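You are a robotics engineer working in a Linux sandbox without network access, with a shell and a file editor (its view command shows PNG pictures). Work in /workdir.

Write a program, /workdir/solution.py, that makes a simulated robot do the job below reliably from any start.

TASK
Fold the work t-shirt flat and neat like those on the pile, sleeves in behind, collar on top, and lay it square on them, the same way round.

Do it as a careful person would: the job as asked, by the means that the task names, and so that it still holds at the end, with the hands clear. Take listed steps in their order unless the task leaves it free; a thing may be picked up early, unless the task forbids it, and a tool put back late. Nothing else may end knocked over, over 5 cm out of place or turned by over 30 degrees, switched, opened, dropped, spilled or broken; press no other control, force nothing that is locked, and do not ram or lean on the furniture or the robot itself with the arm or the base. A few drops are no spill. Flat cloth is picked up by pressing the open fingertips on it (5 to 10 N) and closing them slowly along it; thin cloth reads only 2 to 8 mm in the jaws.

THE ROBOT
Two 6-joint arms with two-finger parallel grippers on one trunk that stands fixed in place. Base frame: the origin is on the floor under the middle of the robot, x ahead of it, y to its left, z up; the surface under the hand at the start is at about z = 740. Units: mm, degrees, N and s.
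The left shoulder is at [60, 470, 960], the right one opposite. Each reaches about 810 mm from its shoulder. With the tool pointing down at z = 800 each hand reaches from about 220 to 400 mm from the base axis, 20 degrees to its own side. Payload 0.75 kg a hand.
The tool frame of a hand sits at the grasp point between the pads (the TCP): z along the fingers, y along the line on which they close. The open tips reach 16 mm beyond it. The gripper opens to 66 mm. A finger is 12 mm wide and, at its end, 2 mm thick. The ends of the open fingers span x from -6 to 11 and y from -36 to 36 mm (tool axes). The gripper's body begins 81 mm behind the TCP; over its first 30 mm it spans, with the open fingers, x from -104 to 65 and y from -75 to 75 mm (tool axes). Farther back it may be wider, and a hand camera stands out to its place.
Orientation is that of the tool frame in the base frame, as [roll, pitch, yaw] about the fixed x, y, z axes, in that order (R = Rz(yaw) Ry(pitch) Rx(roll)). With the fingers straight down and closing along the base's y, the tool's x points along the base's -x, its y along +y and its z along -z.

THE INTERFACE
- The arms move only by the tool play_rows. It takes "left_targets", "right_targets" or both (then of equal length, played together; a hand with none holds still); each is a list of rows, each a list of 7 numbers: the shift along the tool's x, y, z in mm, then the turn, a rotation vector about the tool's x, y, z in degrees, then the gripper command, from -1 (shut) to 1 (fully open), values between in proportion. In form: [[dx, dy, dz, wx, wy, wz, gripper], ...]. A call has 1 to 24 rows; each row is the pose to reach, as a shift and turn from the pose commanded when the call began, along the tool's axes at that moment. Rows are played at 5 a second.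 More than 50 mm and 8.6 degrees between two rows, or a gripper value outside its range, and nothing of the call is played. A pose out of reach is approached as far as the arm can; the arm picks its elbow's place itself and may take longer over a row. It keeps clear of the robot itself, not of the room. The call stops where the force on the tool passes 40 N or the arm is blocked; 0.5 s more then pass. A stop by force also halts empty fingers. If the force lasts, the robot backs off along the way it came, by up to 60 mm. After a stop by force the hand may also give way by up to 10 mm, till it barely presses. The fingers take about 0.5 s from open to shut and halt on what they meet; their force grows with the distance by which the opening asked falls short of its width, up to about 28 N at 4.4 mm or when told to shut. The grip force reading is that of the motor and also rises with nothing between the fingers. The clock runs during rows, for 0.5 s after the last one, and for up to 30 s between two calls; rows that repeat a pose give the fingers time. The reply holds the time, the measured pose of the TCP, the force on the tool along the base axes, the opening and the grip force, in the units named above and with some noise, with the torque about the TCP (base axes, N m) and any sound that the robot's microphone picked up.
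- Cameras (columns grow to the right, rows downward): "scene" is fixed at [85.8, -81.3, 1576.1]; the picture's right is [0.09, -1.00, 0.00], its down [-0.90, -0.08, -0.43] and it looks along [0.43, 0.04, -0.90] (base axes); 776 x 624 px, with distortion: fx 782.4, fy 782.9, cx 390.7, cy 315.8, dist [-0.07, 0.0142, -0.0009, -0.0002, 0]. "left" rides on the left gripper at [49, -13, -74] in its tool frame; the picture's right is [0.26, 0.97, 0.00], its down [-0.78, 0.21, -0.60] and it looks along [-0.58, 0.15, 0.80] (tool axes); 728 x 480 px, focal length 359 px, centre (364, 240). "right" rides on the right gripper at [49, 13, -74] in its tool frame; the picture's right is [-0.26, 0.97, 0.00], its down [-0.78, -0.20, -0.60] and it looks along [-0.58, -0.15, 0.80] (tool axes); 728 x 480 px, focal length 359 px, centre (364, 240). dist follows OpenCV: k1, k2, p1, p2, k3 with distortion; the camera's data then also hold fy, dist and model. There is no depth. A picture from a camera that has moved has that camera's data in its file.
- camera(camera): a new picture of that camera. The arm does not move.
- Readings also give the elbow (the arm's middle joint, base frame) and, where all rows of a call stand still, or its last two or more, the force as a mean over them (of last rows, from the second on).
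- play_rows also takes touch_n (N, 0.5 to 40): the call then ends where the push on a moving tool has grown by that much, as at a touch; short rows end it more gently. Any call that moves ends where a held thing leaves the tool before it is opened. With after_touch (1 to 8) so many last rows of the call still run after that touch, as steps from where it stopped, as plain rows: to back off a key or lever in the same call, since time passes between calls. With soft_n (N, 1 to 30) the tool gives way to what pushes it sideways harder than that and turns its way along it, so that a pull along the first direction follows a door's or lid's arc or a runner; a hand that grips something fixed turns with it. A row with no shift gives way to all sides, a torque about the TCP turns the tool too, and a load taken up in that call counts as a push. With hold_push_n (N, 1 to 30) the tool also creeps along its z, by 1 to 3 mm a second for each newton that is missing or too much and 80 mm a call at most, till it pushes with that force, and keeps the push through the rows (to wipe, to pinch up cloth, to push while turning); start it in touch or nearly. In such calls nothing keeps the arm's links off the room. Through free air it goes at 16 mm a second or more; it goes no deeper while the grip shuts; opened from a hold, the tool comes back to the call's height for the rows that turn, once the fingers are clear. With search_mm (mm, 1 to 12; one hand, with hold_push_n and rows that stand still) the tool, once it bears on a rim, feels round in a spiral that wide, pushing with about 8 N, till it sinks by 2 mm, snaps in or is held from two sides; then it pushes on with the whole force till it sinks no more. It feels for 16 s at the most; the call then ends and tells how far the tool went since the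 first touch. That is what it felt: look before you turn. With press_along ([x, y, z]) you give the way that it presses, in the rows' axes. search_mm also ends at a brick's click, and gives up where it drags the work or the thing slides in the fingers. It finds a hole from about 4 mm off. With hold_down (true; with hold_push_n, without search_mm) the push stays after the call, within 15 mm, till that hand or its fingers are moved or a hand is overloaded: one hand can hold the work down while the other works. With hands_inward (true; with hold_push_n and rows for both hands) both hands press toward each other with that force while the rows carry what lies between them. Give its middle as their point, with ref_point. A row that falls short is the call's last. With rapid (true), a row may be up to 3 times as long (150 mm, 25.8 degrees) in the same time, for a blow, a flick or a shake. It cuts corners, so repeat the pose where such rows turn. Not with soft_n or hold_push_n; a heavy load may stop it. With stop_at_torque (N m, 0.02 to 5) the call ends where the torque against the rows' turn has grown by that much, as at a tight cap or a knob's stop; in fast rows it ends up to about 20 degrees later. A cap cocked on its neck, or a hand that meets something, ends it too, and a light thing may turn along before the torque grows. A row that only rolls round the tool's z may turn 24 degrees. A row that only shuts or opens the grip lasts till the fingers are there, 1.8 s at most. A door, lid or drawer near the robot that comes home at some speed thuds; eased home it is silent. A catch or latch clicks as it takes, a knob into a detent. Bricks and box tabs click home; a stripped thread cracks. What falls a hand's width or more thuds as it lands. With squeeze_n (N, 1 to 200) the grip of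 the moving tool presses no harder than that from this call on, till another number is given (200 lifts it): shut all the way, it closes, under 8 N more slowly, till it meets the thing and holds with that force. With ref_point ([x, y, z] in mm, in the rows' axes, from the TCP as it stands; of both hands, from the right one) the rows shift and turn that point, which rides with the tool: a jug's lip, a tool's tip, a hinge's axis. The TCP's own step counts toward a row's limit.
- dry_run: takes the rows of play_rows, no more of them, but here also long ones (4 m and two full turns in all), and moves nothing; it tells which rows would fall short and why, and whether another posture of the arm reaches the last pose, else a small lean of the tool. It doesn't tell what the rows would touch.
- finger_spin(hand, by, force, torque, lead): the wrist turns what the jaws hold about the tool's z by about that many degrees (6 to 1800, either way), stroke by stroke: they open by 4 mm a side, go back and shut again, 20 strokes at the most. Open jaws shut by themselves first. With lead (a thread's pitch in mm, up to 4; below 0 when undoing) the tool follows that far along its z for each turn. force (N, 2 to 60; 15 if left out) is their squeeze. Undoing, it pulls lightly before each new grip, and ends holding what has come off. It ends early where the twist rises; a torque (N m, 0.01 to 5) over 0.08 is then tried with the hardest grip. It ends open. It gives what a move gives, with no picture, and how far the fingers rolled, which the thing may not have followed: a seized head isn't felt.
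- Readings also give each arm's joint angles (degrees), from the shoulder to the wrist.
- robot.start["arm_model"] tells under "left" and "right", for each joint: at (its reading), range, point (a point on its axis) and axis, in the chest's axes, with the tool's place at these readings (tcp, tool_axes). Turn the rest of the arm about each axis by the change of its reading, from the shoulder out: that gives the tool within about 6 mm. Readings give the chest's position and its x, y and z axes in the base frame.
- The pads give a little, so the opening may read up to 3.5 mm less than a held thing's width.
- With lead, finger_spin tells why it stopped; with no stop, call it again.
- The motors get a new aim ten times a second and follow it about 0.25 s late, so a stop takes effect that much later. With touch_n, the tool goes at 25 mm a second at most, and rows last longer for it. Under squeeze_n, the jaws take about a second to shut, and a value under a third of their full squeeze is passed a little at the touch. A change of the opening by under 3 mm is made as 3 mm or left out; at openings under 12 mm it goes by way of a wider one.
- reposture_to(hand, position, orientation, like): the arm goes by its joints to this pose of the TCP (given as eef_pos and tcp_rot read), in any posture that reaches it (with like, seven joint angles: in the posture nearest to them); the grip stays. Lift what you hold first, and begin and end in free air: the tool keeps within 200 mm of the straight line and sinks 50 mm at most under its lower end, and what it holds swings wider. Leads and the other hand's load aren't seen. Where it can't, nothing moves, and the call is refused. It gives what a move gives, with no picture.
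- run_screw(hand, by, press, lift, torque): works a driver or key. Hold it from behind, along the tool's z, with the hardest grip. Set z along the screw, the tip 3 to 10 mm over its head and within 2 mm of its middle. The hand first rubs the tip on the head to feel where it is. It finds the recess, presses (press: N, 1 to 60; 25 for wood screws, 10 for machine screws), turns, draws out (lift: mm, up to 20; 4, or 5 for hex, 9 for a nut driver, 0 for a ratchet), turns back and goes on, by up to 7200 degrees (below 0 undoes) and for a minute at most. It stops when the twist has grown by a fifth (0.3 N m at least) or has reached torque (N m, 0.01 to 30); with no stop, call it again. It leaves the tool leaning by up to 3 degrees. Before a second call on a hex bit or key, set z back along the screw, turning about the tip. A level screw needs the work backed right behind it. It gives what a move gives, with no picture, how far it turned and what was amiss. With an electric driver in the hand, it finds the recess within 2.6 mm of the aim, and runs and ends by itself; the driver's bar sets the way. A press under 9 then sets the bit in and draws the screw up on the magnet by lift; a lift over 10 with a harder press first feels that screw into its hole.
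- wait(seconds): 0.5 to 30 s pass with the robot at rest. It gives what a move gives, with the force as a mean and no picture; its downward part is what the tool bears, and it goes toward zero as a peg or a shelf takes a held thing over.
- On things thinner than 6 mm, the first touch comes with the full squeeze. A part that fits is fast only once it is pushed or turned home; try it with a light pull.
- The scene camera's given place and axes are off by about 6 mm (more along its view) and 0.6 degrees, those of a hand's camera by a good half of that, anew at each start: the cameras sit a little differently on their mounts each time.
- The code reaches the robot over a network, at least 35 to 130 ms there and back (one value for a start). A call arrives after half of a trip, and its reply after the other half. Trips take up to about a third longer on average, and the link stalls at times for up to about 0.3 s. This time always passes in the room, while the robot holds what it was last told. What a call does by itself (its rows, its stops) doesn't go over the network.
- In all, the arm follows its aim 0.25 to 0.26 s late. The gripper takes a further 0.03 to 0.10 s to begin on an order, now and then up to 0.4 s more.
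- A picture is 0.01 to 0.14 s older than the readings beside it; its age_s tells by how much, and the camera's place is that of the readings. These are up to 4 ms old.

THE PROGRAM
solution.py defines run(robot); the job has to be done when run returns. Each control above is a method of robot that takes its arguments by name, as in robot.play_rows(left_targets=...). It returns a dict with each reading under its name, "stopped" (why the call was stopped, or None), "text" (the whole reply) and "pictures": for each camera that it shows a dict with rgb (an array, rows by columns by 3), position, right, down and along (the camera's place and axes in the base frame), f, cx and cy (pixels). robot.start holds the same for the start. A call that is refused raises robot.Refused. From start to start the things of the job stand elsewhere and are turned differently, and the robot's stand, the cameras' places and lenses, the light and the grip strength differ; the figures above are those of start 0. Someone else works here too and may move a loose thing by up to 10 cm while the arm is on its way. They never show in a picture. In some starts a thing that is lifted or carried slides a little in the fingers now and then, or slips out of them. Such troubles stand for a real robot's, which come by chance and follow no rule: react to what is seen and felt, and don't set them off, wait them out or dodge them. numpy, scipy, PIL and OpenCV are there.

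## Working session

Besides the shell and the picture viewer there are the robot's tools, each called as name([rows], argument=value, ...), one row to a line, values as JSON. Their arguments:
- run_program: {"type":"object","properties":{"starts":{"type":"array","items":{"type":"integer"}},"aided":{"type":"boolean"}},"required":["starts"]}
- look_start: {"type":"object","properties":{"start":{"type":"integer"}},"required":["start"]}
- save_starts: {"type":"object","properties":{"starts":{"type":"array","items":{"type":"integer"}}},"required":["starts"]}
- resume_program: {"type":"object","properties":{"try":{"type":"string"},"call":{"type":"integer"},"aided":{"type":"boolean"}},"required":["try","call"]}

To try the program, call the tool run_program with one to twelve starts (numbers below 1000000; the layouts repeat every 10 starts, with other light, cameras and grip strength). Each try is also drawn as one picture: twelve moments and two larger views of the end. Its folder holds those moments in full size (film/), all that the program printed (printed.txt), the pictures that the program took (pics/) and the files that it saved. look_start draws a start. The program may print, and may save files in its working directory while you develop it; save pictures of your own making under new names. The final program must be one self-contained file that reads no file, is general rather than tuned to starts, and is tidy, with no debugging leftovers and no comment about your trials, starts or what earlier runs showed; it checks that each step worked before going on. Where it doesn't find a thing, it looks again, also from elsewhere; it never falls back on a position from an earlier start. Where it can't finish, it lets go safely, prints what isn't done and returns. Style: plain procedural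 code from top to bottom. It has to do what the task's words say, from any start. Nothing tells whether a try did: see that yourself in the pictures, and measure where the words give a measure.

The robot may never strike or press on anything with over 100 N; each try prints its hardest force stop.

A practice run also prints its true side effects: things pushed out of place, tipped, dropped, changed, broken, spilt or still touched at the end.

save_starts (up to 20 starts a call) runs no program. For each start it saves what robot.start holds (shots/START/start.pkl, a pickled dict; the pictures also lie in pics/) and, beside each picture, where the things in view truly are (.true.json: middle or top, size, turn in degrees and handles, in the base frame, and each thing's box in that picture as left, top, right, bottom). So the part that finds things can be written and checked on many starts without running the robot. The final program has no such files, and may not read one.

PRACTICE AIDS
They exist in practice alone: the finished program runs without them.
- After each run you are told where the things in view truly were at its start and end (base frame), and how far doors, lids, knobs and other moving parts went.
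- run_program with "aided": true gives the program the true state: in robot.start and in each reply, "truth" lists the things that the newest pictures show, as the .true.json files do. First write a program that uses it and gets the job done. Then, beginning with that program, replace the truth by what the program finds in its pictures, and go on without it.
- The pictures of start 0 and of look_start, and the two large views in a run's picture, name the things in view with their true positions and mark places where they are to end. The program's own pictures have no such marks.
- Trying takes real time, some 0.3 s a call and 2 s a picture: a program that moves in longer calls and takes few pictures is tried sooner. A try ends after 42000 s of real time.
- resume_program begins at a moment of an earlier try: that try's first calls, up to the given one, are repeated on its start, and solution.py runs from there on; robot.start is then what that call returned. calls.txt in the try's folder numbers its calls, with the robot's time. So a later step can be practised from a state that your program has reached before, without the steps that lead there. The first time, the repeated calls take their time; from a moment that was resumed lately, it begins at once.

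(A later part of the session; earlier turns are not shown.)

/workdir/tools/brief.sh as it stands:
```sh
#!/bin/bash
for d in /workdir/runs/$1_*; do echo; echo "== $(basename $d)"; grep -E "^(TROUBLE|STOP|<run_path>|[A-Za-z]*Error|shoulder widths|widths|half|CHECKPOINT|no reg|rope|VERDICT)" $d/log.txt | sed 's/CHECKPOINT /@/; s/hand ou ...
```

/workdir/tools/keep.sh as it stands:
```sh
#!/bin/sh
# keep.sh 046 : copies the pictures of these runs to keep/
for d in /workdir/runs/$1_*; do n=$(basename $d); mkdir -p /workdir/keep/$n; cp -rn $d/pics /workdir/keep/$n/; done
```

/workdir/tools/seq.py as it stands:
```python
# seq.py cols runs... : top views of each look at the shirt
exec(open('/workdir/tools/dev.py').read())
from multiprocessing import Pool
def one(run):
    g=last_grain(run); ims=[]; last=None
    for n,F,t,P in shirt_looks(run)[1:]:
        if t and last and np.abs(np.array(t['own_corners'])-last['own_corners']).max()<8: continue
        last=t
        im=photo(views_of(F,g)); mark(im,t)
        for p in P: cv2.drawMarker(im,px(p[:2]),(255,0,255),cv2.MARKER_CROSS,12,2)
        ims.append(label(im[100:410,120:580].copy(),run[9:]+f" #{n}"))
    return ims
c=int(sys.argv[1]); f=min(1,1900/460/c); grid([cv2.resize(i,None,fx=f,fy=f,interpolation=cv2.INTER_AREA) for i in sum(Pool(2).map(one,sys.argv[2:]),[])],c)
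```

run_program(starts=[74,76,77,79,80,81,83], aided=true)

```text
start 74: the program ran to its end; ended at 417 s after 245 calls; force stops 0; side effects: ts pile was pushed out of place; picture: runs/055_start74/film.png
truly, at the start (base frame, mm): work t-shirt middle [444.0, 129.0, 782.0], its own corners (two of the hem, then the upper outer ends) [[434.0, 192.0, 742.0], [358.0, 159.0, 741.0], [460.0, 59.0, 741.0], [382.0, 270.0, 741.0]], the middle of its top edge [471.0, 125.0, 748.0], 13% lying open; folded work shirt middle [452.0, -245.0, 769.0], turned -80.0 degrees; folded work shirt middle [457.0, -244.0, 749.0], turned -82.0 degrees
truly, at the end (base frame, mm): work t-shirt middle [463.0, 171.0, 748.0], its own corners (two of the hem, then the upper outer ends) [[359.0, -83.0, 742.0], [298.0, 383.0, 754.0], [409.0, 447.0, 746.0], [491.0, -92.0, 741.0]], the middle of its top edge [288.0, 132.0, 742.0], 51% lying open; folded work shirt middle [435.0, -316.0, 769.0], turned -154.0 degrees; folded work shirt middle [429.0, -317.0, 749.0], turned -151.0 degrees
The shirt is not folded on the pile: the fold is out of reach.
The pile is not in its place: a pose was out of reach.

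start 76: the program ran to its end; ended at 303 s after 177 calls; force stops 0; side effects: none; picture: runs/055_start76/film.png
truly, at the start (base frame, mm): work t-shirt middle [414.0, -26.0, 782.0], its own corners (two of the hem, then the upper outer ends) [[418.0, 37.0, 742.0], [336.0, 22.0, 741.0], [415.0, -99.0, 741.0], [384.0, 124.0, 741.0]], the middle of its top edge [440.0, -36.0, 746.0], 13% lying open; folded work shirt middle [403.0, -433.0, 769.0], turned -98.0 degrees; folded work shirt middle [407.0, -444.0, 749.0], turned -101.0 degrees
truly, at the end (base frame, mm): work t-shirt middle [388.0, -448.0, 789.0], its own corners (two of the hem, then the upper outer ends) [[540.0, -351.0, 781.0], [510.0, -477.0, 781.0], [437.0, -410.0, 780.0], [407.0, -464.0, 792.0]], the middle of its top edge [577.0, -456.0, 781.0], 31% lying open

start 77: the program ran to its end; ended at 266 s after 158 calls; force stops 1, the hardest at 42 N; side effects: none; picture: runs/055_start77/film.png
truly, at the start (base frame, mm): work t-shirt middle [376.0, 81.0, 782.0], its own corners (two of the hem, then the upper outer ends) [[364.0, 143.0, 742.0], [289.0, 108.0, 741.0], [395.0, 11.0, 741.0], [310.0, 219.0, 741.0]], the middle of its top edge [404.0, 78.0, 748.0], 13% lying open; folded work shirt middle [405.0, -367.0, 769.0], turned -103.0 degrees; folded work shirt middle [407.0, -373.0, 749.0], turned -105.0 degrees
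truly, at the end (base frame, mm): work t-shirt middle [458.0, 205.0, 746.0], its own corners (two of the hem, then the upper outer ends) [[331.0, -10.0, 743.0], [341.0, 451.0, 742.0], [422.0, 470.0, 741.0], [407.0, -47.0, 741.0]], the middle of its top edge [261.0, 189.0, 742.0], 54% lying open; folded work shirt middle [405.0, -367.0, 769.0], turned -103.0 degrees; folded work shirt middle [407.0, -373.0, 749.0], turned -105.0 degrees
The shirt is not folded on the pile: the cross fold is not where it belongs.

start 79: the program ran to its end; ended at 295 s after 172 calls; force stops 0; side effects: none; picture: runs/055_start79/film.png
truly, at the start (base frame, mm): work t-shirt middle [478.0, 14.0, 782.0], its own corners (two of the hem, then the upper outer ends) [[463.0, 76.0, 742.0], [390.0, 38.0, 741.0], [499.0, -55.0, 741.0], [406.0, 150.0, 741.0]], the middle of its top edge [505.0, 12.0, 748.0], 13% lying open; folded work shirt middle [455.0, -424.0, 769.0], turned -100.0 degrees; folded work shirt middle [458.0, -433.0, 749.0], turned -103.0 degrees
truly, at the end (base frame, mm): work t-shirt middle [425.0, -439.0, 790.0], its own corners (two of the hem, then the upper outer ends) [[558.0, -414.0, 781.0], [537.0, -511.0, 781.0], [468.0, -413.0, 780.0], [455.0, -478.0, 792.0]], the middle of its top edge [614.0, -496.0, 781.0], 31% lying open

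start 80: the program ran to its end; ended at 227 s after 140 calls; force stops 0; side effects: none; picture: runs/055_start80/film.png
truly, at the start (base frame, mm): work t-shirt middle [479.0, -78.0, 782.0], its own corners (two of the hem, then the upper outer ends) [[448.0, -24.0, 742.0], [388.0, -80.0, 741.0], [519.0, -139.0, 741.0], [373.0, 32.0, 741.0]], the middle of its top edge [506.0, -73.0, 748.0], 13% lying open; folded work shirt middle [501.0, -427.0, 769.0], turned -69.0 degrees
truly, at the end (base frame, mm): work t-shirt middle [472.0, 218.0, 747.0], its own corners (two of the hem, then the upper outer ends) [[262.0, 67.0, 741.0], [233.0, 472.0, 746.0], [501.0, 469.0, 741.0], [536.0, -60.0, 741.0]], the middle of its top edge [363.0, 216.0, 746.0], 59% lying open; folded work shirt middle [501.0, -427.0, 769.0], turned -69.0 degrees; folded work shirt middle [505.0, -438.0, 749.0], turned -71.0 degrees
The shirt is not folded on the pile: the collar does not lie on top.

start 81: the program ran to its end; ended at 654 s after 362 calls; force stops 1, the hardest at 56 N; side effects: none; picture: runs/055_start81/film.png
truly, at the start (base frame, mm): work t-shirt middle [374.0, 172.0, 782.0], its own corners (two of the hem, then the upper outer ends) [[331.0, 218.0, 742.0], [286.0, 149.0, 741.0], [427.0, 123.0, 741.0], [245.0, 254.0, 741.0]], the middle of its top edge [399.0, 183.0, 748.0], 13% lying open; folded work shirt middle [399.0, -268.0, 769.0], turned -80.0 degrees; folded work shirt middle [404.0, -267.0, 749.0], turned -83.0 degrees
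truly, at the end (base frame, mm): work t-shirt middle [356.0, 32.0, 754.0], its own corners (two of the hem, then the upper outer ends) [[531.0, -133.0, 743.0], [624.0, 141.0, 750.0], [251.0, 318.0, 766.0], [381.0, -153.0, 741.0]], the middle of its top edge [366.0, 85.0, 742.0], 46% lying open
The shirt is not folded on the pile: stopped in row 3 (right hand): the force on the tool passed its limit at 56 N (the readings are from after the stop); the commanded pose is now the measured one.

start 83: the program ran to its end; ended at 280 s after 168 calls; force stops 0; side effects: none; picture: runs/055_start83/film.png
truly, at the start (base frame, mm): work t-shirt middle [439.0, -140.0, 782.0], its own corners (two of the hem, then the upper outer ends) [[433.0, -77.0, 742.0], [355.0, -103.0, 741.0], [450.0, -211.0, 741.0], [388.0, 5.0, 741.0]], the middle of its top edge [466.0, -146.0, 748.0], 13% lying open; folded work shirt middle [491.0, -438.0, 769.0], turned -102.0 degrees; folded work shirt middle [493.0, -444.0, 749.0], turned -105.0 degrees
truly, at the end (base frame, mm): work t-shirt middle [458.0, 195.0, 747.0], its own corners (two of the hem, then the upper outer ends) [[329.0, -40.0, 742.0], [312.0, 413.0, 749.0], [442.0, 447.0, 741.0], [442.0, -53.0, 741.0]], the middle of its top edge [275.0, 188.0, 742.0], 49% lying open
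The shirt is not folded on the pile: the fold is out of reach.
```

```bash
cd /workdir; tools/keep.sh 055; tools/brief.sh 055; python3 tools/seq.py 7 $(ls runs | grep ^055)
```

```text
== 055_start74
@unspread 47|rope True 670.76 4.2 3.1|@unspread 64|rope False 655.59 3.6 3.1|widths 2.6 3.1|half [ 247.   184.  -179.2] length 361.21 skew 0.49|@ready 152|half [ 273.   117.  -166.9] length 350.75 skew 4.45|TROUBLE ('the fold line is out of reach', 'smooth', 'spread')|TROUBLE the fold is out of reach|STOP None ["right  (row 5: the arm would meet the robot's body; short by 13.0 mm and 6.0 degrees)"]|STOP None ["right  (row 1: the arm would meet the robot's body; short by 15.0 mm and 6.0 degrees)"]|STOP None ["right  (row 1: the arm would meet the robot's body; short by 15.0 mm and 6.0 degrees)"]|STOP None ["right  (row 1: the arm would meet the robot's body; short by 15.0 mm and 6.0 degrees)"]|STOP None ["right  (row 1: the arm would meet the robot's body; short by 15.0 mm and 6.0 degrees)"]|STOP None ["right  (row 1: the arm would meet the robot's body; short by 14.0 mm and 6.0 degrees)"]|STOP None ["right  (row 4: the arm would meet the robot's body; short by 4.0 mm and 1.0 degrees)"]|STOP None ["right  (row 1: the arm would meet the robot's body; short by 15.0 mm and 6.0 degrees)"]|STOP None ["right  (row 1: the arm would meet the robot's body; short by 15.0 mm and 6.0 degrees)"]|STOP None ["right  (row 1: the arm would meet the robot's body; short by 15.0 mm and 6.0 degrees)"]|STOP None ["right  (row 1: the arm would meet the robot's body; short by 14.0 mm and 6.0 degrees)"]|STOP None ["right  (row 1: the arm would meet the robot's body; short by 15.0 mm and 6.0 degrees)"]|STOP None ["right  (row 4: the arm would meet the robot's body; short by 10.0 mm and 1.0 degrees)"]|STOP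 None ["right  (row 1: the arm would meet the robot's body; short by 16.0 mm and 7.0 degrees)"]|STOP None ["right  (row 1: the arm would meet the robot's body; short by 16.0 mm and 7.0 degrees)"]|STOP None ["right  (row 1: the arm would meet the robot's body; short by 16.0 mm and 7.0 degrees)"]|STOP None ["right  (row 1: the arm would meet the robot's body; short by 16.0 mm and 7.0 degrees)"]|STOP None ["right  (row 1: the arm would meet the robot's body; short by 16.0 mm and 7.0 degrees)"]|STOP None ["right  (row 4: the arm would meet the robot's body; short by 6.0 mm and 1.0 degrees)"]|STOP None ["right  (row 1: the arm would meet the robot's body; short by 14.0 mm and 6.0 degrees)"]|STOP None ["right  (row 1: the arm would meet the robot's body; short by 14.0 mm and 7.0 degrees)"]|STOP None ["right  (row 1: the arm would meet the robot's body; short by 14.0 mm and 7.0 degrees)"]|STOP None ["right  (row 1: the arm would meet the robot's body; short by 14.0 mm and 7.0 degrees)"]|STOP None ["right  (row 1: the arm would meet the robot's body; short by 15.0 mm and 7.0 degrees)"]|@home 245|
== 055_start76
@unspread 28|rope True 647.74 4.7 2.9|@unspread 45|rope False 668.87 4.7 2.9|widths 4.1 3.6|half [ 265.   180.  -176.2] length 362.71 skew 4.0|@ready 104|half [ 265.   180.  -176.2] length 362.8 skew 4.04|widths 4.5 6.1 270.2|@hang 126|@laid 133|VERDICT [-175.8 -166.6] [184.9 148.7]|@patted 157|no registration right|@home 177|
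== 055_start77
@unspread 26|rope True 677.93 3.4 3.6|@unspread 43|rope False 587.64 3.1 3.4|STOP stopped in row 3 (left hand): the force on the tool passed its limit at 42 N (the readings are |TROUBLE stopped in row 3 (left hand): the force on the tool passed its limit at 42 N (the readings a|no registration left|@unspread 96|rope True 614.15 3.4 3.6|@unspread 113|rope False 612.73 3.4 3.6|no registration left|widths 2.9 3.4|half [ 250.   194.  -178.5] length 382.79 skew 1.09|TROUBLE ('the cross fold is not where it belongs', 'spread', 'spread', 'afresh')|@home 158|
== 055_start79
@unspread 26|rope True 585.84 4.1 2.0|@unspread 43|rope False 668.4 2.7 1.9|widths 3.2 2.6|half [ 246.  202. -180.] length 368.93 skew -0.22|no registration right|@ready 99|half [ 246.  202. -180.] length 369.06 skew -0.17|widths 4.9 7.5 263.94|@hang 121|@laid 128|VERDICT [-177.4 -155.1] [189.2 149.6]|@patted 152|@home 172|
== 055_start80
@unspread 28|rope True 637.91 4.7 3.5|@unspread 45|rope False 653.04 3.5 3.1|widths 4.3 3.5|half [ 236.   187.  -178.5] length 387.84 skew 0.71|TROUBLE ('the cross fold is not where it belongs', 'spread', 'spread', 'afresh')|@unspread 93|rope False 579.76 4.3 5.5|widths 5.1 4.3|TROUBLE ('the collar does not lie on top', 'smooth', 'spread', 'other end')|@home 140|
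== 055_start81
@unspread 36|rope True 595.04 3.7 3.9|@unspread 53|rope False 650.89 3.5 3.9|widths 3.7 3.6|half [ 253.   214.  -183.9] length 374.08 skew -3.49|no registration right|no registration right|STOP None ["right  (row 13: the arm can't take that pose from this posture; short by 13.0 mm and 5.0|@ready 123|half [ 268.   177.  -176.9] length 370.66 skew -2.14|widths 5.3 6.4 262.34|@hang 145|@laid 152|VERDICT [-215.4 -158.8] [189.1 148.8]|@patted 176|TROUBLE the shirt does not lie square on the pile|@unspread 260|rope True 429.17 6.6 1.0|@unspread 277|rope False 433.26 6.3 0.9|@unspread 294|rope True 484.11 3.7 0.8|@unspread 310|rope False 445.11 3.1 0.8|no registration left|STOP stopped in row 3 (right hand): the force on the tool passed its limit at 56 N (the readings are|TROUBLE stopped in row 3 (right hand): the force on the tool passed its limit at 56 N (the readings |@home 362|
== 055_start83
@unspread 27|rope True 617.82 4.1 2.6|@unspread 44|rope False 689.79 3.3 2.6|widths 3.3 4.1|half [ 253.   206.  -182.3] length 353.31 skew -2.67|@ready 111|half [ 254.  206. -183.] length 352.11 skew -3.38|widths 7.0 4.8 275.0|TROUBLE ('the right hand does not get all layers', 'smooth', 'spread')|TROUBLE the fold is out of reach|@home 168|
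```

View /workdir/pics/m.png

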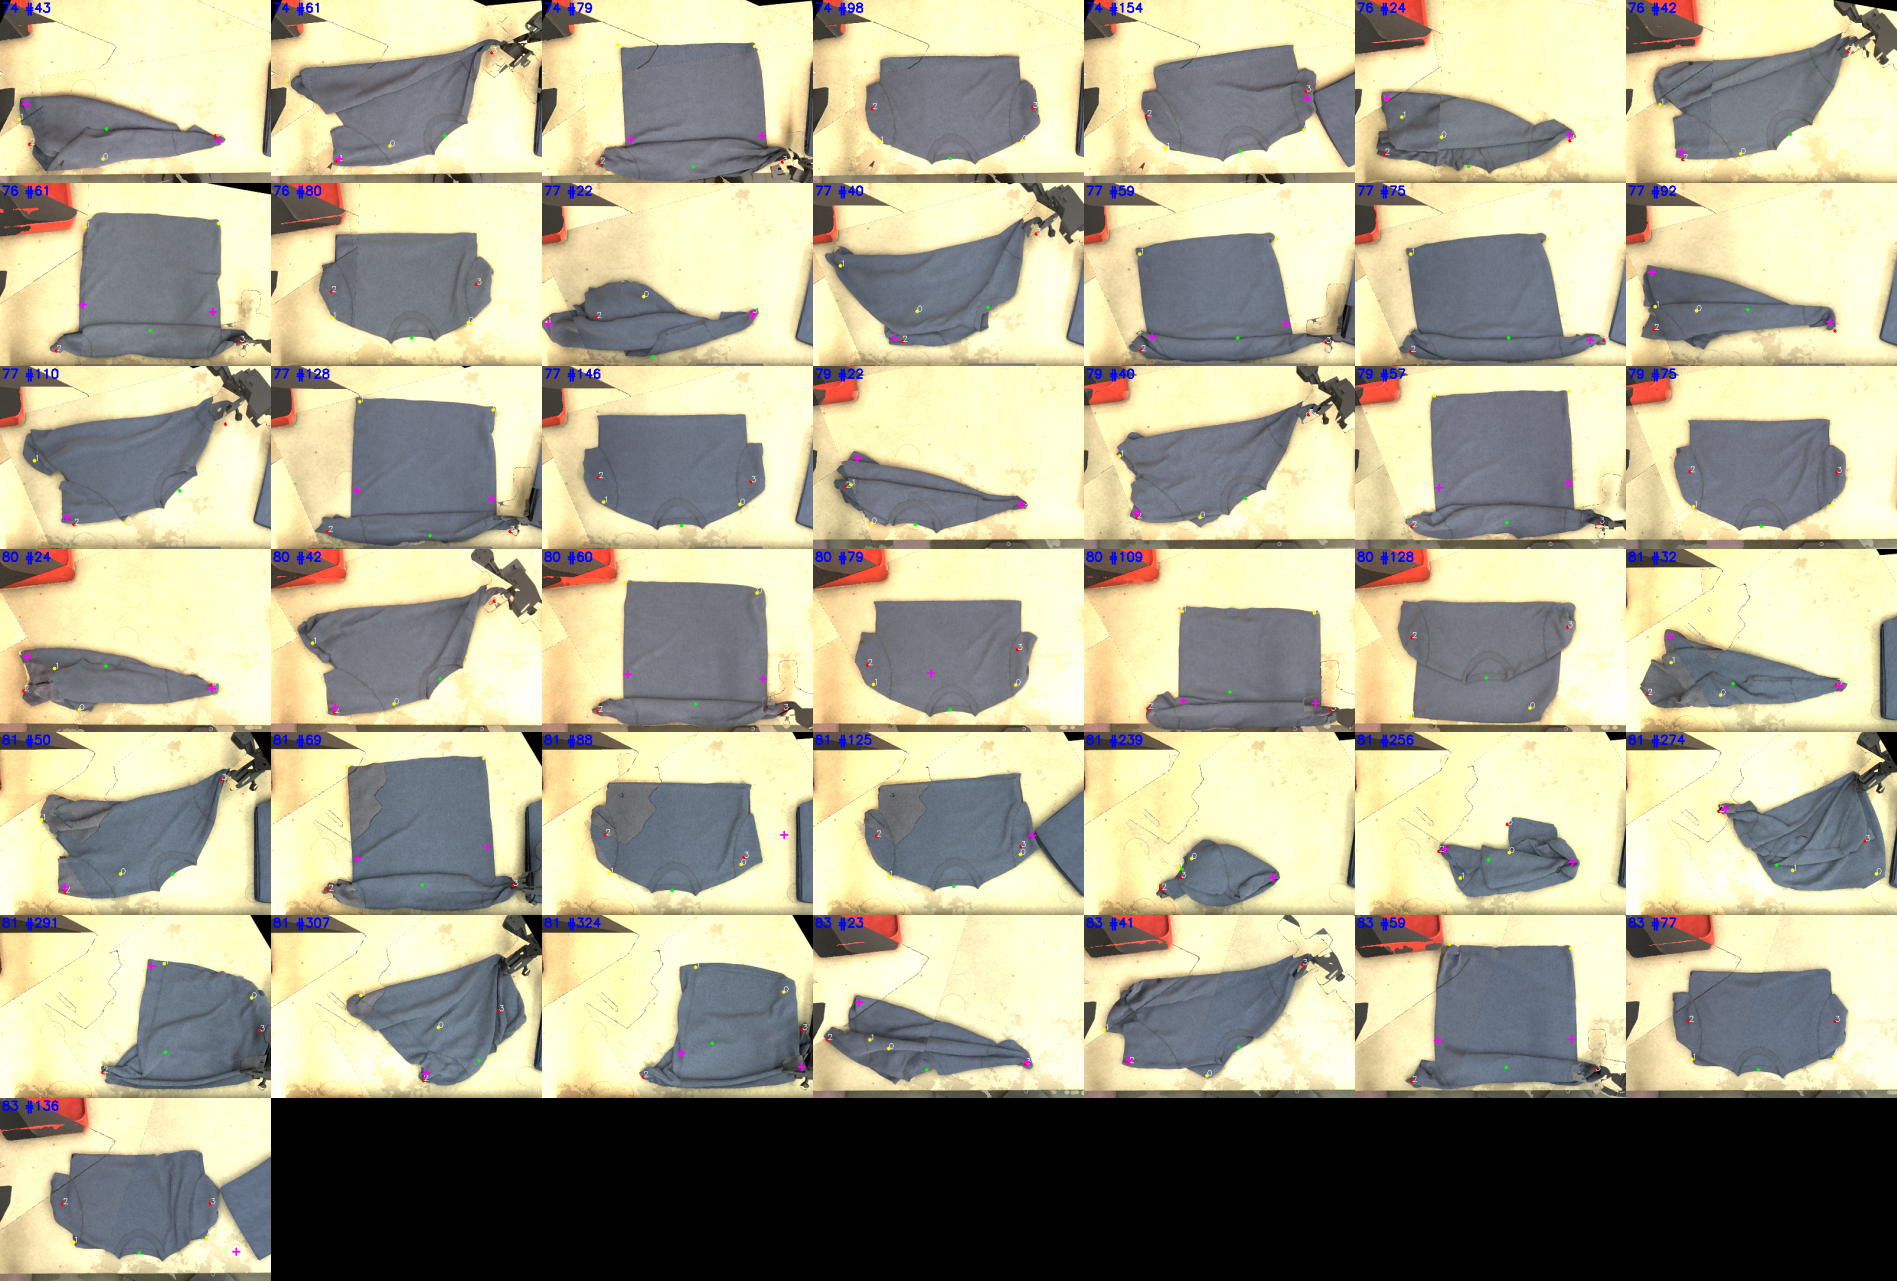

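```bash
cd /workdir && for r in 74 81; do echo == $r; grep -E "^(push|pile|half|TROUBLE|no reg)|TRUE pile" runs/055_start$r/log.txt | awk '/TRUE pile/{last=$0; next} {print} /^pile \[/{print last}' | cut -c1-110 | head -70; done
```

```text
== 74
pile [ 450.  -245.     9.9] 0.55

push [ 55.8 143.  -90.  125. ] lag [0.  4.9 6. ]
pile expected [ 442.4 -368.6  -17. ] slack 0
pile [ 435.4 -347.6  -16.2] 0.65
  TRUE pile [ 457. -244.    8.] [ 452. -245.   10.]
push [-122.8  143.   -90.    20. ] lag [0.7 5.  4.6]
pile expected [ 431.4 -367.2   -6.7] slack 13.14
pile [ 431.4 -373.2   -5.1] 0.72
  TRUE pile [ 444. -344.  -17.] [ 437. -348.  -17.]
pile [ 431.4 -373.2   -5.1] 0.73
  TRUE pile [ 444. -344.  -17.] [ 437. -348.  -17.]
pile [ 432.9 -373.2   -4.6] 0.73
  TRUE pile [ 444. -344.  -17.] [ 437. -348.  -17.]
pile [ 432.9 -373.2   -4.6] 0.74
  TRUE pile [ 442. -377.   -6.] [ 432. -373.   -6.]
half [ 247.   184.  -179.2] length 361.21 skew 0.49
push [-122.8 -143.    90.    70. ] lag [ 2.6  5.5 -1.2]
pile expected [ 457.9 -308.8  -37.7] slack 0
pile [ 461.9 -284.8  -39.4] 0.6
  TRUE pile [ 442. -377.   -6.] [ 432. -373.   -6.]
push [-89.3 143.  -90.   35. ] lag [-1.7  4.   3.6]
pile expected [ 442.6 -314.   -27.3] slack 0
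pile [ 450.1 -310.   -26.4] 0.63
  TRUE pile [ 465. -290.  -37.] [ 467. -291.  -40.]
push [-186.    68.6    0.    50. ] lag [-1.6  1.1  3.2]
pile expected [ 492.  -337.2  -39.7] slack 0
pile [ 473.  -320.2  -34.9] 0.59
  TRUE pile [ 457. -307.  -27.] [ 455. -313.  -28.]
push [186.  -94.4 180.   50. ] lag [ 0.6  7.8 -2.9]
pile expected [ 437.1 -285.6  -53.1] slack 0
pile [ 418.6 -275.6  -51.9] 0.58
  TRUE pile [ 476. -319.  -34.] [ 479. -326.  -36.]
push [-186.    68.6    0.    35. ] lag [-0.9  5.   4.9]
pile expected [ 437.9 -304.8  -61.1] slack 21.37
pile [ 432.4 -303.3  -63.2] 0.59
  TRUE pile [ 417. -282.  -50.] [ 420. -282.  -53.]
pile [ 432.4 -302.8  -62.9] 0.59
  TRUE pile [ 417. -282.  -50.] [ 420. -282.  -53.]
half [ 273.   117.  -166.9] length 350.75 skew 4.45
TROUBLE ('the fold line is out of reach', 'smooth', 'spread')
pile [ 432.4 -303.3  -62.9] 0.59
  TRUE pile [ 429. -317.  -61.] [ 435. -316.  -64.]
TROUBLE the fold is out of reach
pile [ 432.4 -302.8  -62.9] 0.59
  TRUE pile [ 429. -317.  -61.] [ 435. -316.  -64.]
pile [ 432.4 -303.3  -62.9] 0.59
  TRUE pile [ 429. -317.  -61.] [ 435. -316.  -64.]
pile [ 432.4 -302.8  -62.9] 0.59
  TRUE pile [ 429. -317.  -61.] [ 435. -316.  -64.]
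== 81
pile [ 392.  -277.5    8.8] 0.69

push [ 26. 143. -90.  70.] lag [1.3 2.2 7.1]
pile expected [ 398.5 -347.2    1.8] slack 0
pile [ 398.5 -337.2    0.2] 0.69
  TRUE pile [ 404. -267.    7.] [ 399. -268.   10.]
pile [ 394.5 -337.2    0.3] 0.69
  TRUE pile [ 404. -267.    7.] [ 399. -268.   10.]
pile [ 394.  -337.2   -0.4] 0.68
  TRUE pile [ 404. -267.    7.] [ 399. -268.   10.]
pile [ 396.5 -337.2    0.3] 0.69
  TRUE pile [ 409. -330.    0.] [ 402. -331.    1.]
half [ 253.   214.  -183.9] length 374.08 skew -3.49
no registration right
push [ 55.8 143.  -90.   50. ] lag [2.2 1.5 5.4]
pile expected [ 392.1 -386.9  -10.4] slack 0
pile [ 383.1 -388.4  -16.1] 0.67
  TRUE pile [ 409. -330.    0.] [ 402. -331.    1.]
no registration right
push [ -55.8 -143.    90.   125. ] lag [3.  4.5 0. ]
pile expected [ 444.1 -280.6  -42.9] slack 0
pile [ 452.6 -286.1  -48.8] 0.75
  TRUE pile [ 396. -381.  -16.] [ 391. -383.  -15.]
push [-186.    94.4    0.    20. ] lag [ 3.7 -3.7 -0.8]
pile expected [ 464.8 -301.9  -56.1] slack 0
pile [ 457.3 -292.9  -51.6] 0.71
  TRUE pile [ 451. -288.  -47.] [ 458. -288.  -49.]
pile [ 457.3 -292.9  -51.6] 0.71
  TRUE pile [ 451. -288.  -47.] [ 458. -288.  -49.]
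half [ 268.   177.  -176.9] length 370.66 skew -2.14
TROUBLE the shirt does not lie square on the pile
push [186.   42.9 180.   35. ] lag [-0.1 -6.5 -1.7]
pile expected [ 434.2 -266.6  -45.8] slack 0
pile [ 440.2 -270.6  -49.8] 0.76
  TRUE pile [ 455. -295.  -50.] [ 463. -294.  -52.]
push [-186.   -42.9    0.    35. ] lag [ 1.2 -2.2 -2.5]
pile expected [ 464.1 -296.2  -44.1] slack 0
pile [ 459.6 -291.7  -45.7] 0.7
  TRUE pile [ 440. -275.  -49.] [ 444. -269.  -50.]
push [-186.   -68.6    0.    20. ] lag [ 2.  -3.2 -1.9]
pile expected [ 474.2 -305.3  -40.4] slack 5.26
pile [ 473.7 -308.3  -41.2] 0.67
  TRUE pile [ 459. -294.  -46.] [ 468. -294.  -45.]
push [-122.8  143.   -90.    70. ] lag [ 1.5 -4.3 -3.8]
pile expected [ 444.9 -371.1   -8.1] slack 0
pile [ 436.9 -388.6   -8.1] 0.64
  TRUE pile [ 473. -308.  -42.] [ 481. -309.  -41.]
pile [ 438.4 -388.6   -8.1] 0.64
  TRUE pile [ 473. -308.  -42.] [ 481. -309.  -41.]
pile [ 436.9 -388.6   -8.1] 0.64
  TRUE pile [ 473. -308.  -42.] [ 481. -309.  -41.]
no registration left
TROUBLE stopped in row 3 (right hand): the force on the tool passed its limit at 56 N (the readings are from a
push [186.  -68.6 180.   35. ] lag [-0.3  7.6 -2.2]
pile expected [ 402.8 -380.9  -17.3] slack 0
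pile [ 381.3 -382.4  -15. ] 0.61
  TRUE pile [ 441. -388.   -9.] [ 440. -380.   -8.]
push [  55.8 -143.    90.    95. ] lag [ 6.4  2.  -0.3]
pile expected [ 389.2 -288.2    5.4] slack 0
pile [ 393.7 -294.2    1.9] 0.56
  TRUE pile [ 396. -379.  -15.] [ 387. -375.  -14.]
```

```bash
cd /workdir && grep -n -B14 -m1 "^STOP" runs/055_start77/log.txt | cut -c1-220; echo; grep -n -B5 -m1 "meet the robot" runs/055_start74/log.txt | cut -c1-200;  echo; grep -n -B8 "passed its limit at 56" runs/055_start81/log.txt | cut -c1-160 | head -12
```

```text
100-fold ends {'left': (array([278.1, 429.6]), np.float64(-84.21056739005242)), 'right': (array([324.2, -24.9]), np.float64(95.78943260994758))} {'left': (array([278.1, 429.6, 756. ]), np.float64(-84.21056739005242), arr
101- #64 t106.8 l [278 430 956 -84   0   0] err [1 0 3] F [1 1 1] w 56.6 0.0
102- #64 t106.8 r [324 -25 956  96   0   0] err [ 2 -3  1] F [-4 -8 -3] w 57.1 0.0
103- #65 t108.2 l [278 430 906 -84   0   0] err [ 1 -2  2] F [1 1 2] w 56.6 0.1
104- #65 t108.2 r [324 -25 906  96   0   0] err [4 0 7] F [1 1 1] w 57.1 0.1
105- #66 picture left
106-reading error left [ 4.5 16.9  0. ] [ 4.6 -1.7 -3.9]
107- #67 picture right
108-  TRUE pile [ 407. -373.  -15.] [ 405. -367.  -13.]
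109-reading error right [ 6.1  2.  -0. ] [-2.3  0.9 -1.7]
110- #68 t110.3 l [274 413 791 -80  -2  -5] err [ 4 -3  3] F [0 0 2] w 56.6 0.0
111- #68 t110.3 r [318 -27 791  98   1   2] err [5 2 6] F [1 1 2] w 57.1 0.2
112- #69 t112.0 l [270 416 753 -80  -2  -5] err [ 6 -7  9] F [-1  2 13] w 55.4 1.0
113- #69 t112.0 r [313 -29 750  98   1   2] err [ 6  4 10] F [ 0 -2  4] w 54.0 0.0
114:STOP stopped in row 3 (left hand): the force on the tool passed its limit at 42 N (the readings are from after the stop); the commanded pose is now the measured one []

307- #183 t309.3 r [ 248 -150  915  -63    8  -16] err [-2  3  5] F [0 0 2] w 66.0 0.0
308- #184 picture right
309-  TRUE pile [ 429. -317.  -61.] [ 435. -316.  -64.]
310-reading error right [10.5  0.3  0. ] [-2.6 -4.1  6.6]
311- #185 t311.2 r [ 239 -153  778  -70   -1   -3] err [ 0  6 17] F [0 0 1] w 66.0 0.0
312:STOP None ["right hand out of reach, approached as far as the arm can: row 5 (row 5: the arm would meet the robot's body; short by 13.0 mm and 6.0 degrees)"]

566-reading error left [-2.1 -6.  -0. ] [ 2.7 -1.9  1.6]
567- #332 picture right
568-  TRUE pile [ 439. -388.   -9.] [ 438. -379.   -7.]
569-reading error right [ 2.3 -6.8  0. ] [ 0.7  5.3 -3.4]
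570- #333 t595.5 l [334 194 791 -98  -2  -3] err [ 3 -2  5] F [ 0 -1  2] w 56.9 0.0
571- #333 t595.5 r [ 284 -213  791   87    5   -1] err [ 0 -4  1] F [1 1 3] w 56.9 0.0
572- #334 t596.8 l [331 196 751 -98  -2  -3] err [ 3 -1 21] F [ 1  0 -3] w 53.8 0.0
573- #334 t596.8 r [ 283 -209  755   87    5   -1] err [ 2 -7 33] F [-4 -2 10] w 55.9 0.1
574:STOP stopped in row 3 (right hand): the force on the tool passed its limit at 56 N (the readings are from after the stop); the commanded pose is now the mea
575:TROUBLE stopped in row 3 (right hand): the force on the tool passed its limit at 56 N (the readings are from after the stop); the commanded pose is now the 
```

```bash
cd /workdir && cat tools/dev.py; cat tools/sim_push.py; for d in runs/054_* runs/055_*; do echo == $d; awk '/^waist/{w=$0} /TRUE shirt/{t=$0} /^fold ends/{print w; print t; f=1} f&&/^(pinch|widths|reading error)/{print} f&&/^half/{print t; print; exit}' $d/log.txt | sed 's/ corners.*//' | cut -c1-130; done
```

```text
import glob,json,os,re,time,sys
for f in sorted(glob.glob('/workdir/src/[a-y]_*.py')): exec(compile(open(f).read(),f,'exec'))
np.set_printoptions(suppress=True,linewidth=200,precision=1)
def picture(f):
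    f=f.replace('.png',''); c=json.load(open(f+'.json')); c['rgb']=cv2.imread(f+'.png')[...,::-1].copy(); return c
def pics(run,cam=''): return sorted(glob.glob(f'/workdir/keep/{run}/pics/*{cam}.png'))
def grid(ims,cols):
    h=max(i.shape[0] for i in ims); w=max(i.shape[1] for i in ims)
    ims=[np.pad(i if i.ndim==3 else np.dstack([i]*3),((0,h-i.shape[0]),(0,w-i.shape[1]),(0,0))) for i in ims]; ims+=[0*ims[0]]*(-len(ims)%cols)
    cv2.imwrite('/workdir/pics/m.png',np.vstack([np.hstack(ims[i:i+cols]) for i in range(0,len(ims),cols)]))
def views_of(files,grain=None):
    state.setdefault('change',{h:np.zeros(6) for h in HANDS})
    out=[]; state['grain']=np.zeros(MAP_XY.shape[:2],np.float32) if grain is None else grain
    class R:
        def camera(s,camera): return {'pictures':{camera:picture(f)}}
    state['robot']=R()
    for f in files:
        v=take_view(f[:-4].split('_')[-1])
        if v is not None: v['file']=f; out.append(v)
    return out
def trace_picture(*a): pass
def photo(views,z=745):
    out=np.zeros(MAP_XY.shape[:2]+(3,),np.uint8); have=np.zeros(MAP_XY.shape[:2],bool)
    for v in views:
        im=cv2.imread(v['file']); k=sample(v,np.abs(v['kind']),MAP_XY,z); k=cv2.morphologyEx((k>.5).astype(np.uint8),cv2.MORPH_CLOSE,disc(3))>0
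        b=v['kind']>0; g=130/np.median(im[...,0][b]) if b.any() else 1
        t=np.clip(sample(v,im,MAP_XY,z)*g,0,255).astype(np.uint8); m=(k&~have)|(~have&(out.sum(2)==0)); out[m]=t[m]; have|=k
    return out
def px(p): return tuple(int(round(x)) for x in cell_of(p)[::-1])
def poly(im,P,c=(0,0,255),closed=True): cv2.polylines(im,[np.array([px(p) for p in P])],closed,c,1)

def note(*a): pass
def trace_move(*a): pass
def checkpoint(*a): pass
import pickle,zlib
def load_ck(run,name):
    f=sorted(glob.glob(f'/workdir/runs/{run}/ck_{name}*.bin'),key=lambda f:int(f[:-4].split('_')[-1]))[-1]
    state.update(pickle.loads(zlib.decompress(open(f,'rb').read()))); state['grain']=state['grain'].astype(np.float32)/30
    return int(f[:-4].split('_')[-1])
def last_look(run,k=-1):
    F=pics(run); i=[i for i,f in enumerate(F) if 'scene' in f and '/000_' not in f][k]; return [f for f in F[i:i+4] if f==F[i] or 'scene' not in f][:3+(len(F)>i+3 and int(F[i+3].split('/')[-1][:3])-int(F[i+2].split('/')[-1][:3])<=3 and 'left' in F[i+3])]
def look_views(run,name,k=-1):
    load_ck(run,name); return views_of(last_look(run,k),state['grain'])
def mark(im,t):
    for i,c in enumerate(t['own_corners']): cv2.circle(im,px(c[:2]),3,(0,255,255) if i<2 else (0,0,255),-1)
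    cv2.circle(im,px(t['neck'][:2]),3,(0,255,0),-1)
def look_at(run,ck):
    """views of the last look before this checkpoint"""
    n=load_ck(run,ck); L=[l.split() for l in open(f'/workdir/runs/{run}/log.txt') if re.match(r' #\d+ picture',l)]
    F=pics(run)[-len(L):]; idx=[i for i,l in enumerate(L) if int(l[0][1:])<=n]; i=max(i for i in idx if L[i][2]=='scene')
    return views_of([F[k] for k in idx if i<=k<i+4 and int(L[k][0][1:])-int(L[i][0][1:])<=4],state['grain'])
def pile_view(v,P,z=800,s=1.0,hu=240,hv=200,box=True):
    r,c=np.mgrid[0:int(2*hu/s),0:int(2*hv/s)]; xy=placed(P,np.stack([hu-r*s,hv-c*s],-1))
    im=cv2.imread(v['file']); b=v['kind']>0; g=150/np.median(im[...,0][b])
    t=np.clip(sample(v,im,xy,z)*g,0,255).astype(np.uint8)
    if box: cv2.rectangle(t,(int((hv-143)/s),int((hu-186)/s)),(int((hv+143)/s),int((hu+186)/s)),(0,0,255),1)
    return t
def looks(run):
    """every look of a run: (call number, files, true own corners + neck)"""
    lines=open(f'/workdir/runs/{run}/log.txt').read().split('\n'); L=[(i,l.split()) for i,l in enumerate(lines) if re.match(r' #\d+ picture',l)]
    F=pics(run)[-len(L):]; out=[]
    for k,(i,l) in enumerate(L):
        if l[2]=='scene':
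            n=int(l[0][1:]); ks=[k]
            for j in range(k+1,min(k+4,len(L))):
                if L[j][1][2]=='scene' or int(L[j][1][0][1:])-n>(2 if j<k+3 else 4) or (j==k+3 and L[j][1][2]!='left'): break
                ks.append(j)
            m=re.match(r'  TRUE shirt (\[\[.*?\]\]) (\[.*?\])',lines[i+1])
            out.append((n,[F[j] for j in ks],m and {'own_corners':eval(m[1]),'neck':eval(m[2])}))
    return out
def last_grain(run):
    f=max(glob.glob(f'/workdir/runs/{run}/ck_*.bin'),key=lambda f:int(f[:-4].split('_')[-1])); state.update(pickle.loads(zlib.decompress(open(f,'rb').read()))); state['grain']=state['grain'].astype(np.float32)/30; return state['grain']
def label(im,t): cv2.putText(im,str(t),(3,20),0,.7,(255,0,0),2); return im
def mark(im,t):
    if not t: return
    for i,c in enumerate(t['own_corners']): cv2.circle(im,px(c[:2]),3,(0,255,255) if i<2 else (0,0,255),-1); cv2.putText(im,str(i),px(c[:2]),0,.45,(255,255,255),1)
    cv2.circle(im,px(t['neck'][:2]),3,(0,255,0),-1)
def shirt_looks(run):
    """every see_shirt of a run: (call, files, truth, later pinch places)"""
    lines=open(f'/workdir/runs/{run}/log.txt').read().split('\n'); L=[(i,l.split()) for i,l in enumerate(lines) if re.match(r' #\d+ picture',l)]
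    F=pics(run)[-len(L):]; out=[]
    for k,(i,l) in enumerate(L):
        if l[2]=='left' and re.search(r'l \[ *390 +470 +1290',lines[i-1]):
            j=max(j for j in range(k) if L[j][1][2]=='scene')
            m=re.match(r'  TRUE shirt (\[\[.*?\]\]) (\[.*?\])',lines[L[j][0]+1])
            P=[]
            for a in range(i+1,len(lines)):
                if 'picture' in lines[a]:
                    P=[np.array(re.search(r'\[(.*?)\]',b)[1].split(),float) for b in lines[a-2:a] if re.match(r' #\d+ t',b)]; break
            out.append((int(L[j][1][0][1:]),F[j:k+1],m and {'own_corners':eval(m[1]),'neck':eval(m[2])},P))
    return out
exec(open('/workdir/tools/dev.py').read())
MANY=float(os.environ.get('MANY',20));SIG=float(os.environ.get('SIG',.8));rng=np.random.default_rng(1)
homes=[(501,-427,21),(399,-268,10),(399,-308,16),(491,-438,-12),(452,-245,10),(385,-465,3),(403,-433,-8),(405,-367,-13),(411,-416,12),(455,-424,-10)]
for h in [homes[int(a)] for a in sys.argv[1].split(',')]:
    t0=time.time()
    state['home']=np.array(h,float)-[float(sys.argv[2]),0,0]; P=[(g,push_planner(g,y)) for g,y in ((out_of_the_way,50),(within_reach,-45),(back_home,150))]
    t0=time.time()-t0; res=[]; shown=0
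    for t in range(16):
        p=state['home'].copy(); r=[]
        for g,b in P:
            n=0; tr=[]
            try:
                while not g(p) and n<16:
                    q=b(p).copy(); tr.append((p.round().tolist(),q.round().tolist())); q[3]+=rng.normal(0,7); p=slid(p,q)+rng.normal(0,[4,4,1.5]); n+=1
            except Trouble: n=-1
            if (n<0 or n>9) and shown<2 and len(sys.argv)>3: shown+=1; print(g.__name__,*tr,p,sep='\n   ')
            r.append(n)
        res.append(r)
    print(h,round(t0),np.array(res).T.tolist())
== runs/054_start69
waist [700.6   0.    1.8] [-316.   381.8 -316.   -66.8] [3.1 3.7]
  TRUE shirt [[697, -57, 742], [692, 400, 742], [225, 463, 750], [277, -166, 818]] [278, 156, 741] 0.68 822.0
reading error left [-2.1 -3.2 -0. ] [ 0.3 -1.   0.5]
reading error right [-6.1 -3.8 -0. ] [ 1.2  4.5 -2.9]
pinch left miss [ 0.4 -0.9  2.3]
pinch right miss [2.  1.6 1.4]
widths 4.0 2.2
  TRUE shirt [[327, -44, 742], [318, 431, 743], [432, 462, 741], [423, -40, 741]] [268, 206, 742] 0.52 786.0
half [ 247.   198.  -182.3] direction 179.32 length 365.42 skew -1.64 wavy 1.35
== runs/054_start70
waist [679.4   0.   -3.2] [-316.   370.5 -316.   -90.5] [3.2 7.3]
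  TRUE shirt [[675, -87, 742], [706, 373, 742], [241, 468, 741], [247, -156, 812]] [234, 145, 742] 0.68 826.0
reading error left [-4.1 19.2  0. ] [ 0.5  1.3 -2.1]
reading error right [-3.9  9.4  0. ] [-0.8 -0.4  3.8]
pinch left miss [-0.3 -0.1  2.1]
pinch right miss [1.8 3.3 3.3]
widths 3.2 4.3
  TRUE shirt [[325, -31, 744], [341, 432, 742], [440, 485, 741], [456, -29, 747]] [268, 185, 742] 0.52 775.0
half [ 246.  201. -180.] direction 179.47 length 369.13 skew 0.53 wavy 2.55
== runs/054_start71
waist [721.4   0.    1. ] [-316.   380.9 -316.   -71.7] [6.4 2.9]
  TRUE shirt [[709, -59, 749], [698, 389, 751], [235, 475, 748], [261, -164, 805]] [279, 142, 742] 0.74 814.0
reading error left [ 3.7 -0.3 -0. ] [ 2.4 -2.2 -2.1]
reading error right [ 5.8 -7.1  0. ] [ 0.9  5.3 -1.5]
pinch left miss [ 1.7 -0.5  3.4]
pinch right miss [2.2 3.1 0.5]
widths 3.9 3.6
  TRUE shirt [[347, -56, 742], [323, 425, 742], [439, 446, 741], [404, -78, 741]] [270, 190, 742] 0.53 779.0
half [ 259.   191.  -180.7] direction 181.38 length 371.21 skew -2.12 wavy 2.63
== runs/054_start72
waist [710.4   0.   -0.6] [-316.   383.3 -316.   -78.7] [5.8 2.2]
  TRUE shirt [[702, -65, 742], [707, 395, 749], [241, 459, 747], [261, -152, 803]] [261, 146, 742] 0.66 809.0
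reading error left [-0.3 -6.5  0. ] [ 1.3  0.8 -2.3]
reading error right [-3.7  0.3  0. ] [ 0.5 -1.1 -0.8]
pinch left miss [1.  0.3 2.5]
pinch right miss [1.8 2.1 2.4]
widths 3.8 3.8
  TRUE shirt [[333, -42, 742], [336, 424, 742], [417, 472, 741], [448, -39, 741]] [267, 199, 742] 0.52 773.0
half [ 249.   189.  -180.7] direction 179.1 length 376.37 skew 0.16 wavy 3.15
== runs/054_start73
waist [695.3   0.   -3. ] [-316.   370.5 -316.   -85.6] [8.9 3.8]
  TRUE shirt [[699, -59, 742], [731, 358, 763], [252, 471, 744], [260, -160, 801]] [291, 143, 742] 0.71 818.0
reading error left [-2.9  2.7 -0. ] [-1.1 -0.8  1.9]
reading error right [-0.6  1.8 -0. ] [-2.1 -2.1  1.4]
pinch left miss [ 2.  -2.2  1.9]
pinch right miss [ 3.3 -0.8  4.8]
widths 3.2 3.5
  TRUE shirt [[292, -28, 742], [308, 455, 748], [452, 454, 741], [497, -51, 741]] [296, 177, 747] 0.51 778.0
half [ 276.   179.  -178.5] direction 179.63 length 336.9 skew 1.9 wavy 2.79
== runs/054_start75
waist [693.    0.    0.1] [-316.   367.  -316.   -64.3] [3.7 8.7]
  TRUE shirt [[664, -70, 748], [694, 378, 744], [233, 483, 741], [248, -161, 820]] [268, 147, 742] 0.69 824.0
reading error left [-3.3 15.5  0. ] [ 1.6 -2.4 -4.3]
reading error right [-4.7 10.1 -0. ] [ 3.2  2.7 -0.5]
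pinch left miss [-0.4  1.   2.8]
pinch right miss [ 3.7 -0.2  2. ]
widths 3.5 3.3
  TRUE shirt [[348, -35, 757], [306, 434, 742], [449, 458, 741], [416, -78, 746]] [279, 209, 742] 0.52 771.0
half [ 264.   218.  -181.5] direction 181.34 length 360.76 skew -2.89 wavy 1.89
== runs/054_start78
waist [693.1   0.    1.4] [-316.   429.9 -316.   -23.3] [6.1 7.3]
  TRUE shirt [[672, -33, 742], [655, 407, 742], [234, 488, 741], [251, -146, 806]] [312, 144, 742] 0.66 813.0
reading error left [ 0.7 11.7  0. ] [-1.  -2.  -1.3]
reading error right [ 0.5 20.5  0. ] [ 3.  -0.9 -3.2]
pinch left miss [-0.7 -1.   1.8]
pinch right miss [0.2 1.1 1.9]
widths 3.1 3.1
  TRUE shirt [[305, -39, 742], [308, 424, 745], [393, 467, 741], [386, -31, 746]] [269, 180, 742] 0.51 768.0
half [ 256.  187. -180.] direction 181.73 length 358.08 skew -1.73 wavy 4.52
== runs/055_start74
waist [654.4   0.    1.8] [-316.   371.3 -316.   -73.9] [1.8 3.3]
  TRUE shirt [[643, -59, 742], [647, 404, 749], [249, 464, 750], [251, -154, 806]] [236, 148, 742] 0.66 824.0
reading error left [ -1.6 -18.3  -0. ] [-4.  -0.1  7.5]
reading error right [  6.7 -12.5   0. ] [-3.6 -4.3  6.1]
pinch left miss [ 1.9 -1.9  4.6]
pinch right miss [2.3 2.9 5.2]
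widths 2.6 3.1
  TRUE shirt [[323, -47, 742], [319, 435, 752], [432, 460, 749], [436, -84, 741]] [263, 197, 742] 0.51 775.0
half [ 247.   184.  -179.2] length 361.21 skew 0.49
== runs/055_start76
waist [682.8   0.   -3.5] [-316.   362.  -316.   -77.7] [4.9 7.1]
  TRUE shirt [[664, -79, 742], [653, 371, 747], [232, 470, 748], [265, -153, 820]] [299, 152, 742] 0.68 820.0
reading error left [ 2.5 -2.8  0. ] [ 0.3  0.3 -0.1]
reading error right [ 3.3  7.3 -0. ] [ 2.4  1.2 -0.8]
pinch left miss [ 0.9 -3.7  2.6]
pinch right miss [2.2 1.4 0.7]
widths 4.1 3.6
  TRUE shirt [[327, -7, 745], [344, 454, 749], [433, 455, 741], [458, -37, 741]] [276, 184, 742] 0.51 775.0
half [ 265.   180.  -176.2] length 362.71 skew 4.0
== runs/055_start77
waist [639.3   0.    5.8] [-316.   463.9 -316.     7. ] [1.9 6.5]
  TRUE shirt [[612, 8, 745], [561, 471, 742], [232, 467, 742], [259, -161, 810]] [277, 140, 742] 0.58 819.0
reading error left [ 4.5 16.9  0. ] [ 4.6 -1.7 -3.9]
reading error right [ 6.1  2.  -0. ] [-2.3  0.9 -1.7]
reading error left [ 3.8 14.8  0. ] [3.4 0.2 1.1]
pinch left miss [3.7 2.8 7.2]
reading error right [ 8.6  1.3 -0. ] [-1.9  0.8 -1.6]
reading error left [ 6.9 16.2  0. ] [ 4.1  0.9 -3.2]
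pinch right miss [1.6 2.8 2.3]
pinch left miss [ 1.2 -0.3  3.7]
reading error left [ 6.5 17.5  0. ] [ 3.9 -0.6 -3.8]
pinch left miss [1.3 0.6 3. ]
waist [672.2   0.   -3.5] [-316.   351.7 -316.  -108. ] [2.4 8.5]
  TRUE shirt [[653, -93, 742], [680, 359, 753], [239, 469, 741], [240, -150, 810]] [226, 122, 743] 0.67 834.0
reading error left [ 4.9 14.   0. ] [3.5 0.2 1.2]
reading error right [ 7.5 -0.1 -0. ] [-1.9  0.9 -1.5]
pinch left miss [ 1.2 -0.2  3.1]
pinch right miss [0.2 1.3 3.1]
widths 2.9 3.4
  TRUE shirt [[331, -10, 743], [341, 451, 742], [422, 470, 741], [407, -47, 741]] [261, 189, 742] 0.54 776.0
half [ 250.   194.  -178.5] length 382.79 skew 1.09
== runs/055_start79
waist [718.5   0.    2.4] [-316.   389.1 -316.   -48.8] [1.4 2.5]
  TRUE shirt [[716, -66, 742], [700, 393, 742], [257, 467, 741], [269, -168, 818]] [270, 146, 742] 0.71 820.0
reading error left [ 0.4 -4.7 -0. ] [ 0.2 -0.9  0.9]
reading error right [ 3.8  2.2 -0. ] [ 1.5  5.4 -2.2]
pinch left miss [ 1.3 -0.2  2.2]
pinch right miss [0.9 0.6 2.2]
widths 3.2 2.6
  TRUE shirt [[332, -38, 742], [324, 431, 742], [442, 443, 741], [439, -54, 741]] [258, 202, 742] 0.51 778.0
half [ 246.  202. -180.] length 368.93 skew -0.22
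== runs/055_start80
waist [678.3   0.   -2.3] [-316.   357.5 -316.  -100.5] [4.1 2. ]
  TRUE shirt [[652, -68, 743], [689, 379, 742], [250, 472, 752], [255, -158, 810]] [275, 139, 742] 0.68 823.0
reading error left [-2.1 -1.8  0. ] [ 0.4  0.9 -2.3]
reading error right [-5.7 -7.7  0. ] [-1.2 -0.9  3.9]
pinch left miss [-0.  -2.6  2. ]
pinch right miss [1.4 2.1 3.1]
widths 4.3 3.5
  TRUE shirt [[339, -26, 742], [342, 456, 747], [408, 475, 741], [460, -31, 741]] [255, 196, 742] 0.54 774.0
half [ 236.   187.  -178.5] length 387.84 skew 0.71
== runs/055_start81
waist [720.6   0.    4.9] [-316.   396.6 -316.   -46.6] [1.9 2.2]
  TRUE shirt [[712, -59, 744], [682, 405, 742], [265, 466, 751], [279, -160, 817]] [282, 148, 742] 0.73 823.0
reading error left [ 6.5 -9.  -0. ] [ 1.7 -2.  -2.2]
reading error right [ 4.2 -8.6  0. ] [ 0.9  5.6 -1.8]
pinch left miss [ 0.2 -1.1  2.9]
pinch right miss [1.1 1.1 0.6]
widths 3.7 3.6
  TRUE shirt [[352, -14, 741], [322, 432, 742], [452, 446, 741], [375, -24, 753]] [263, 221, 742] 0.52 770.0
half [ 253.   214.  -183.9] length 374.08 skew -3.49
== runs/055_start83
waist [694.7   0.    0.3] [-316.   381.6 -316.   -72.7] [5.3 2.8]
  TRUE shirt [[688, -70, 742], [702, 341, 751], [236, 467, 741], [274, -154, 819]] [285, 149, 742] 0.68 819.0
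reading error left [-7.2 -8.2  0. ] [-1.5 -0.6  2. ]
reading error right [-3.4 -0.1 -0. ] [-2.2 -2.1  1.4]
pinch left miss [ 1.2 -2.1  1.8]
pinch right miss [1.  1.7 4.6]
widths 3.3 4.1
  TRUE shirt [[320, -43, 742], [312, 438, 748], [441, 449, 741], [439, -49, 741]] [275, 212, 742] 0.5 773.0
half [ 253.   206.  -182.3] length 353.31 skew -2.67
```

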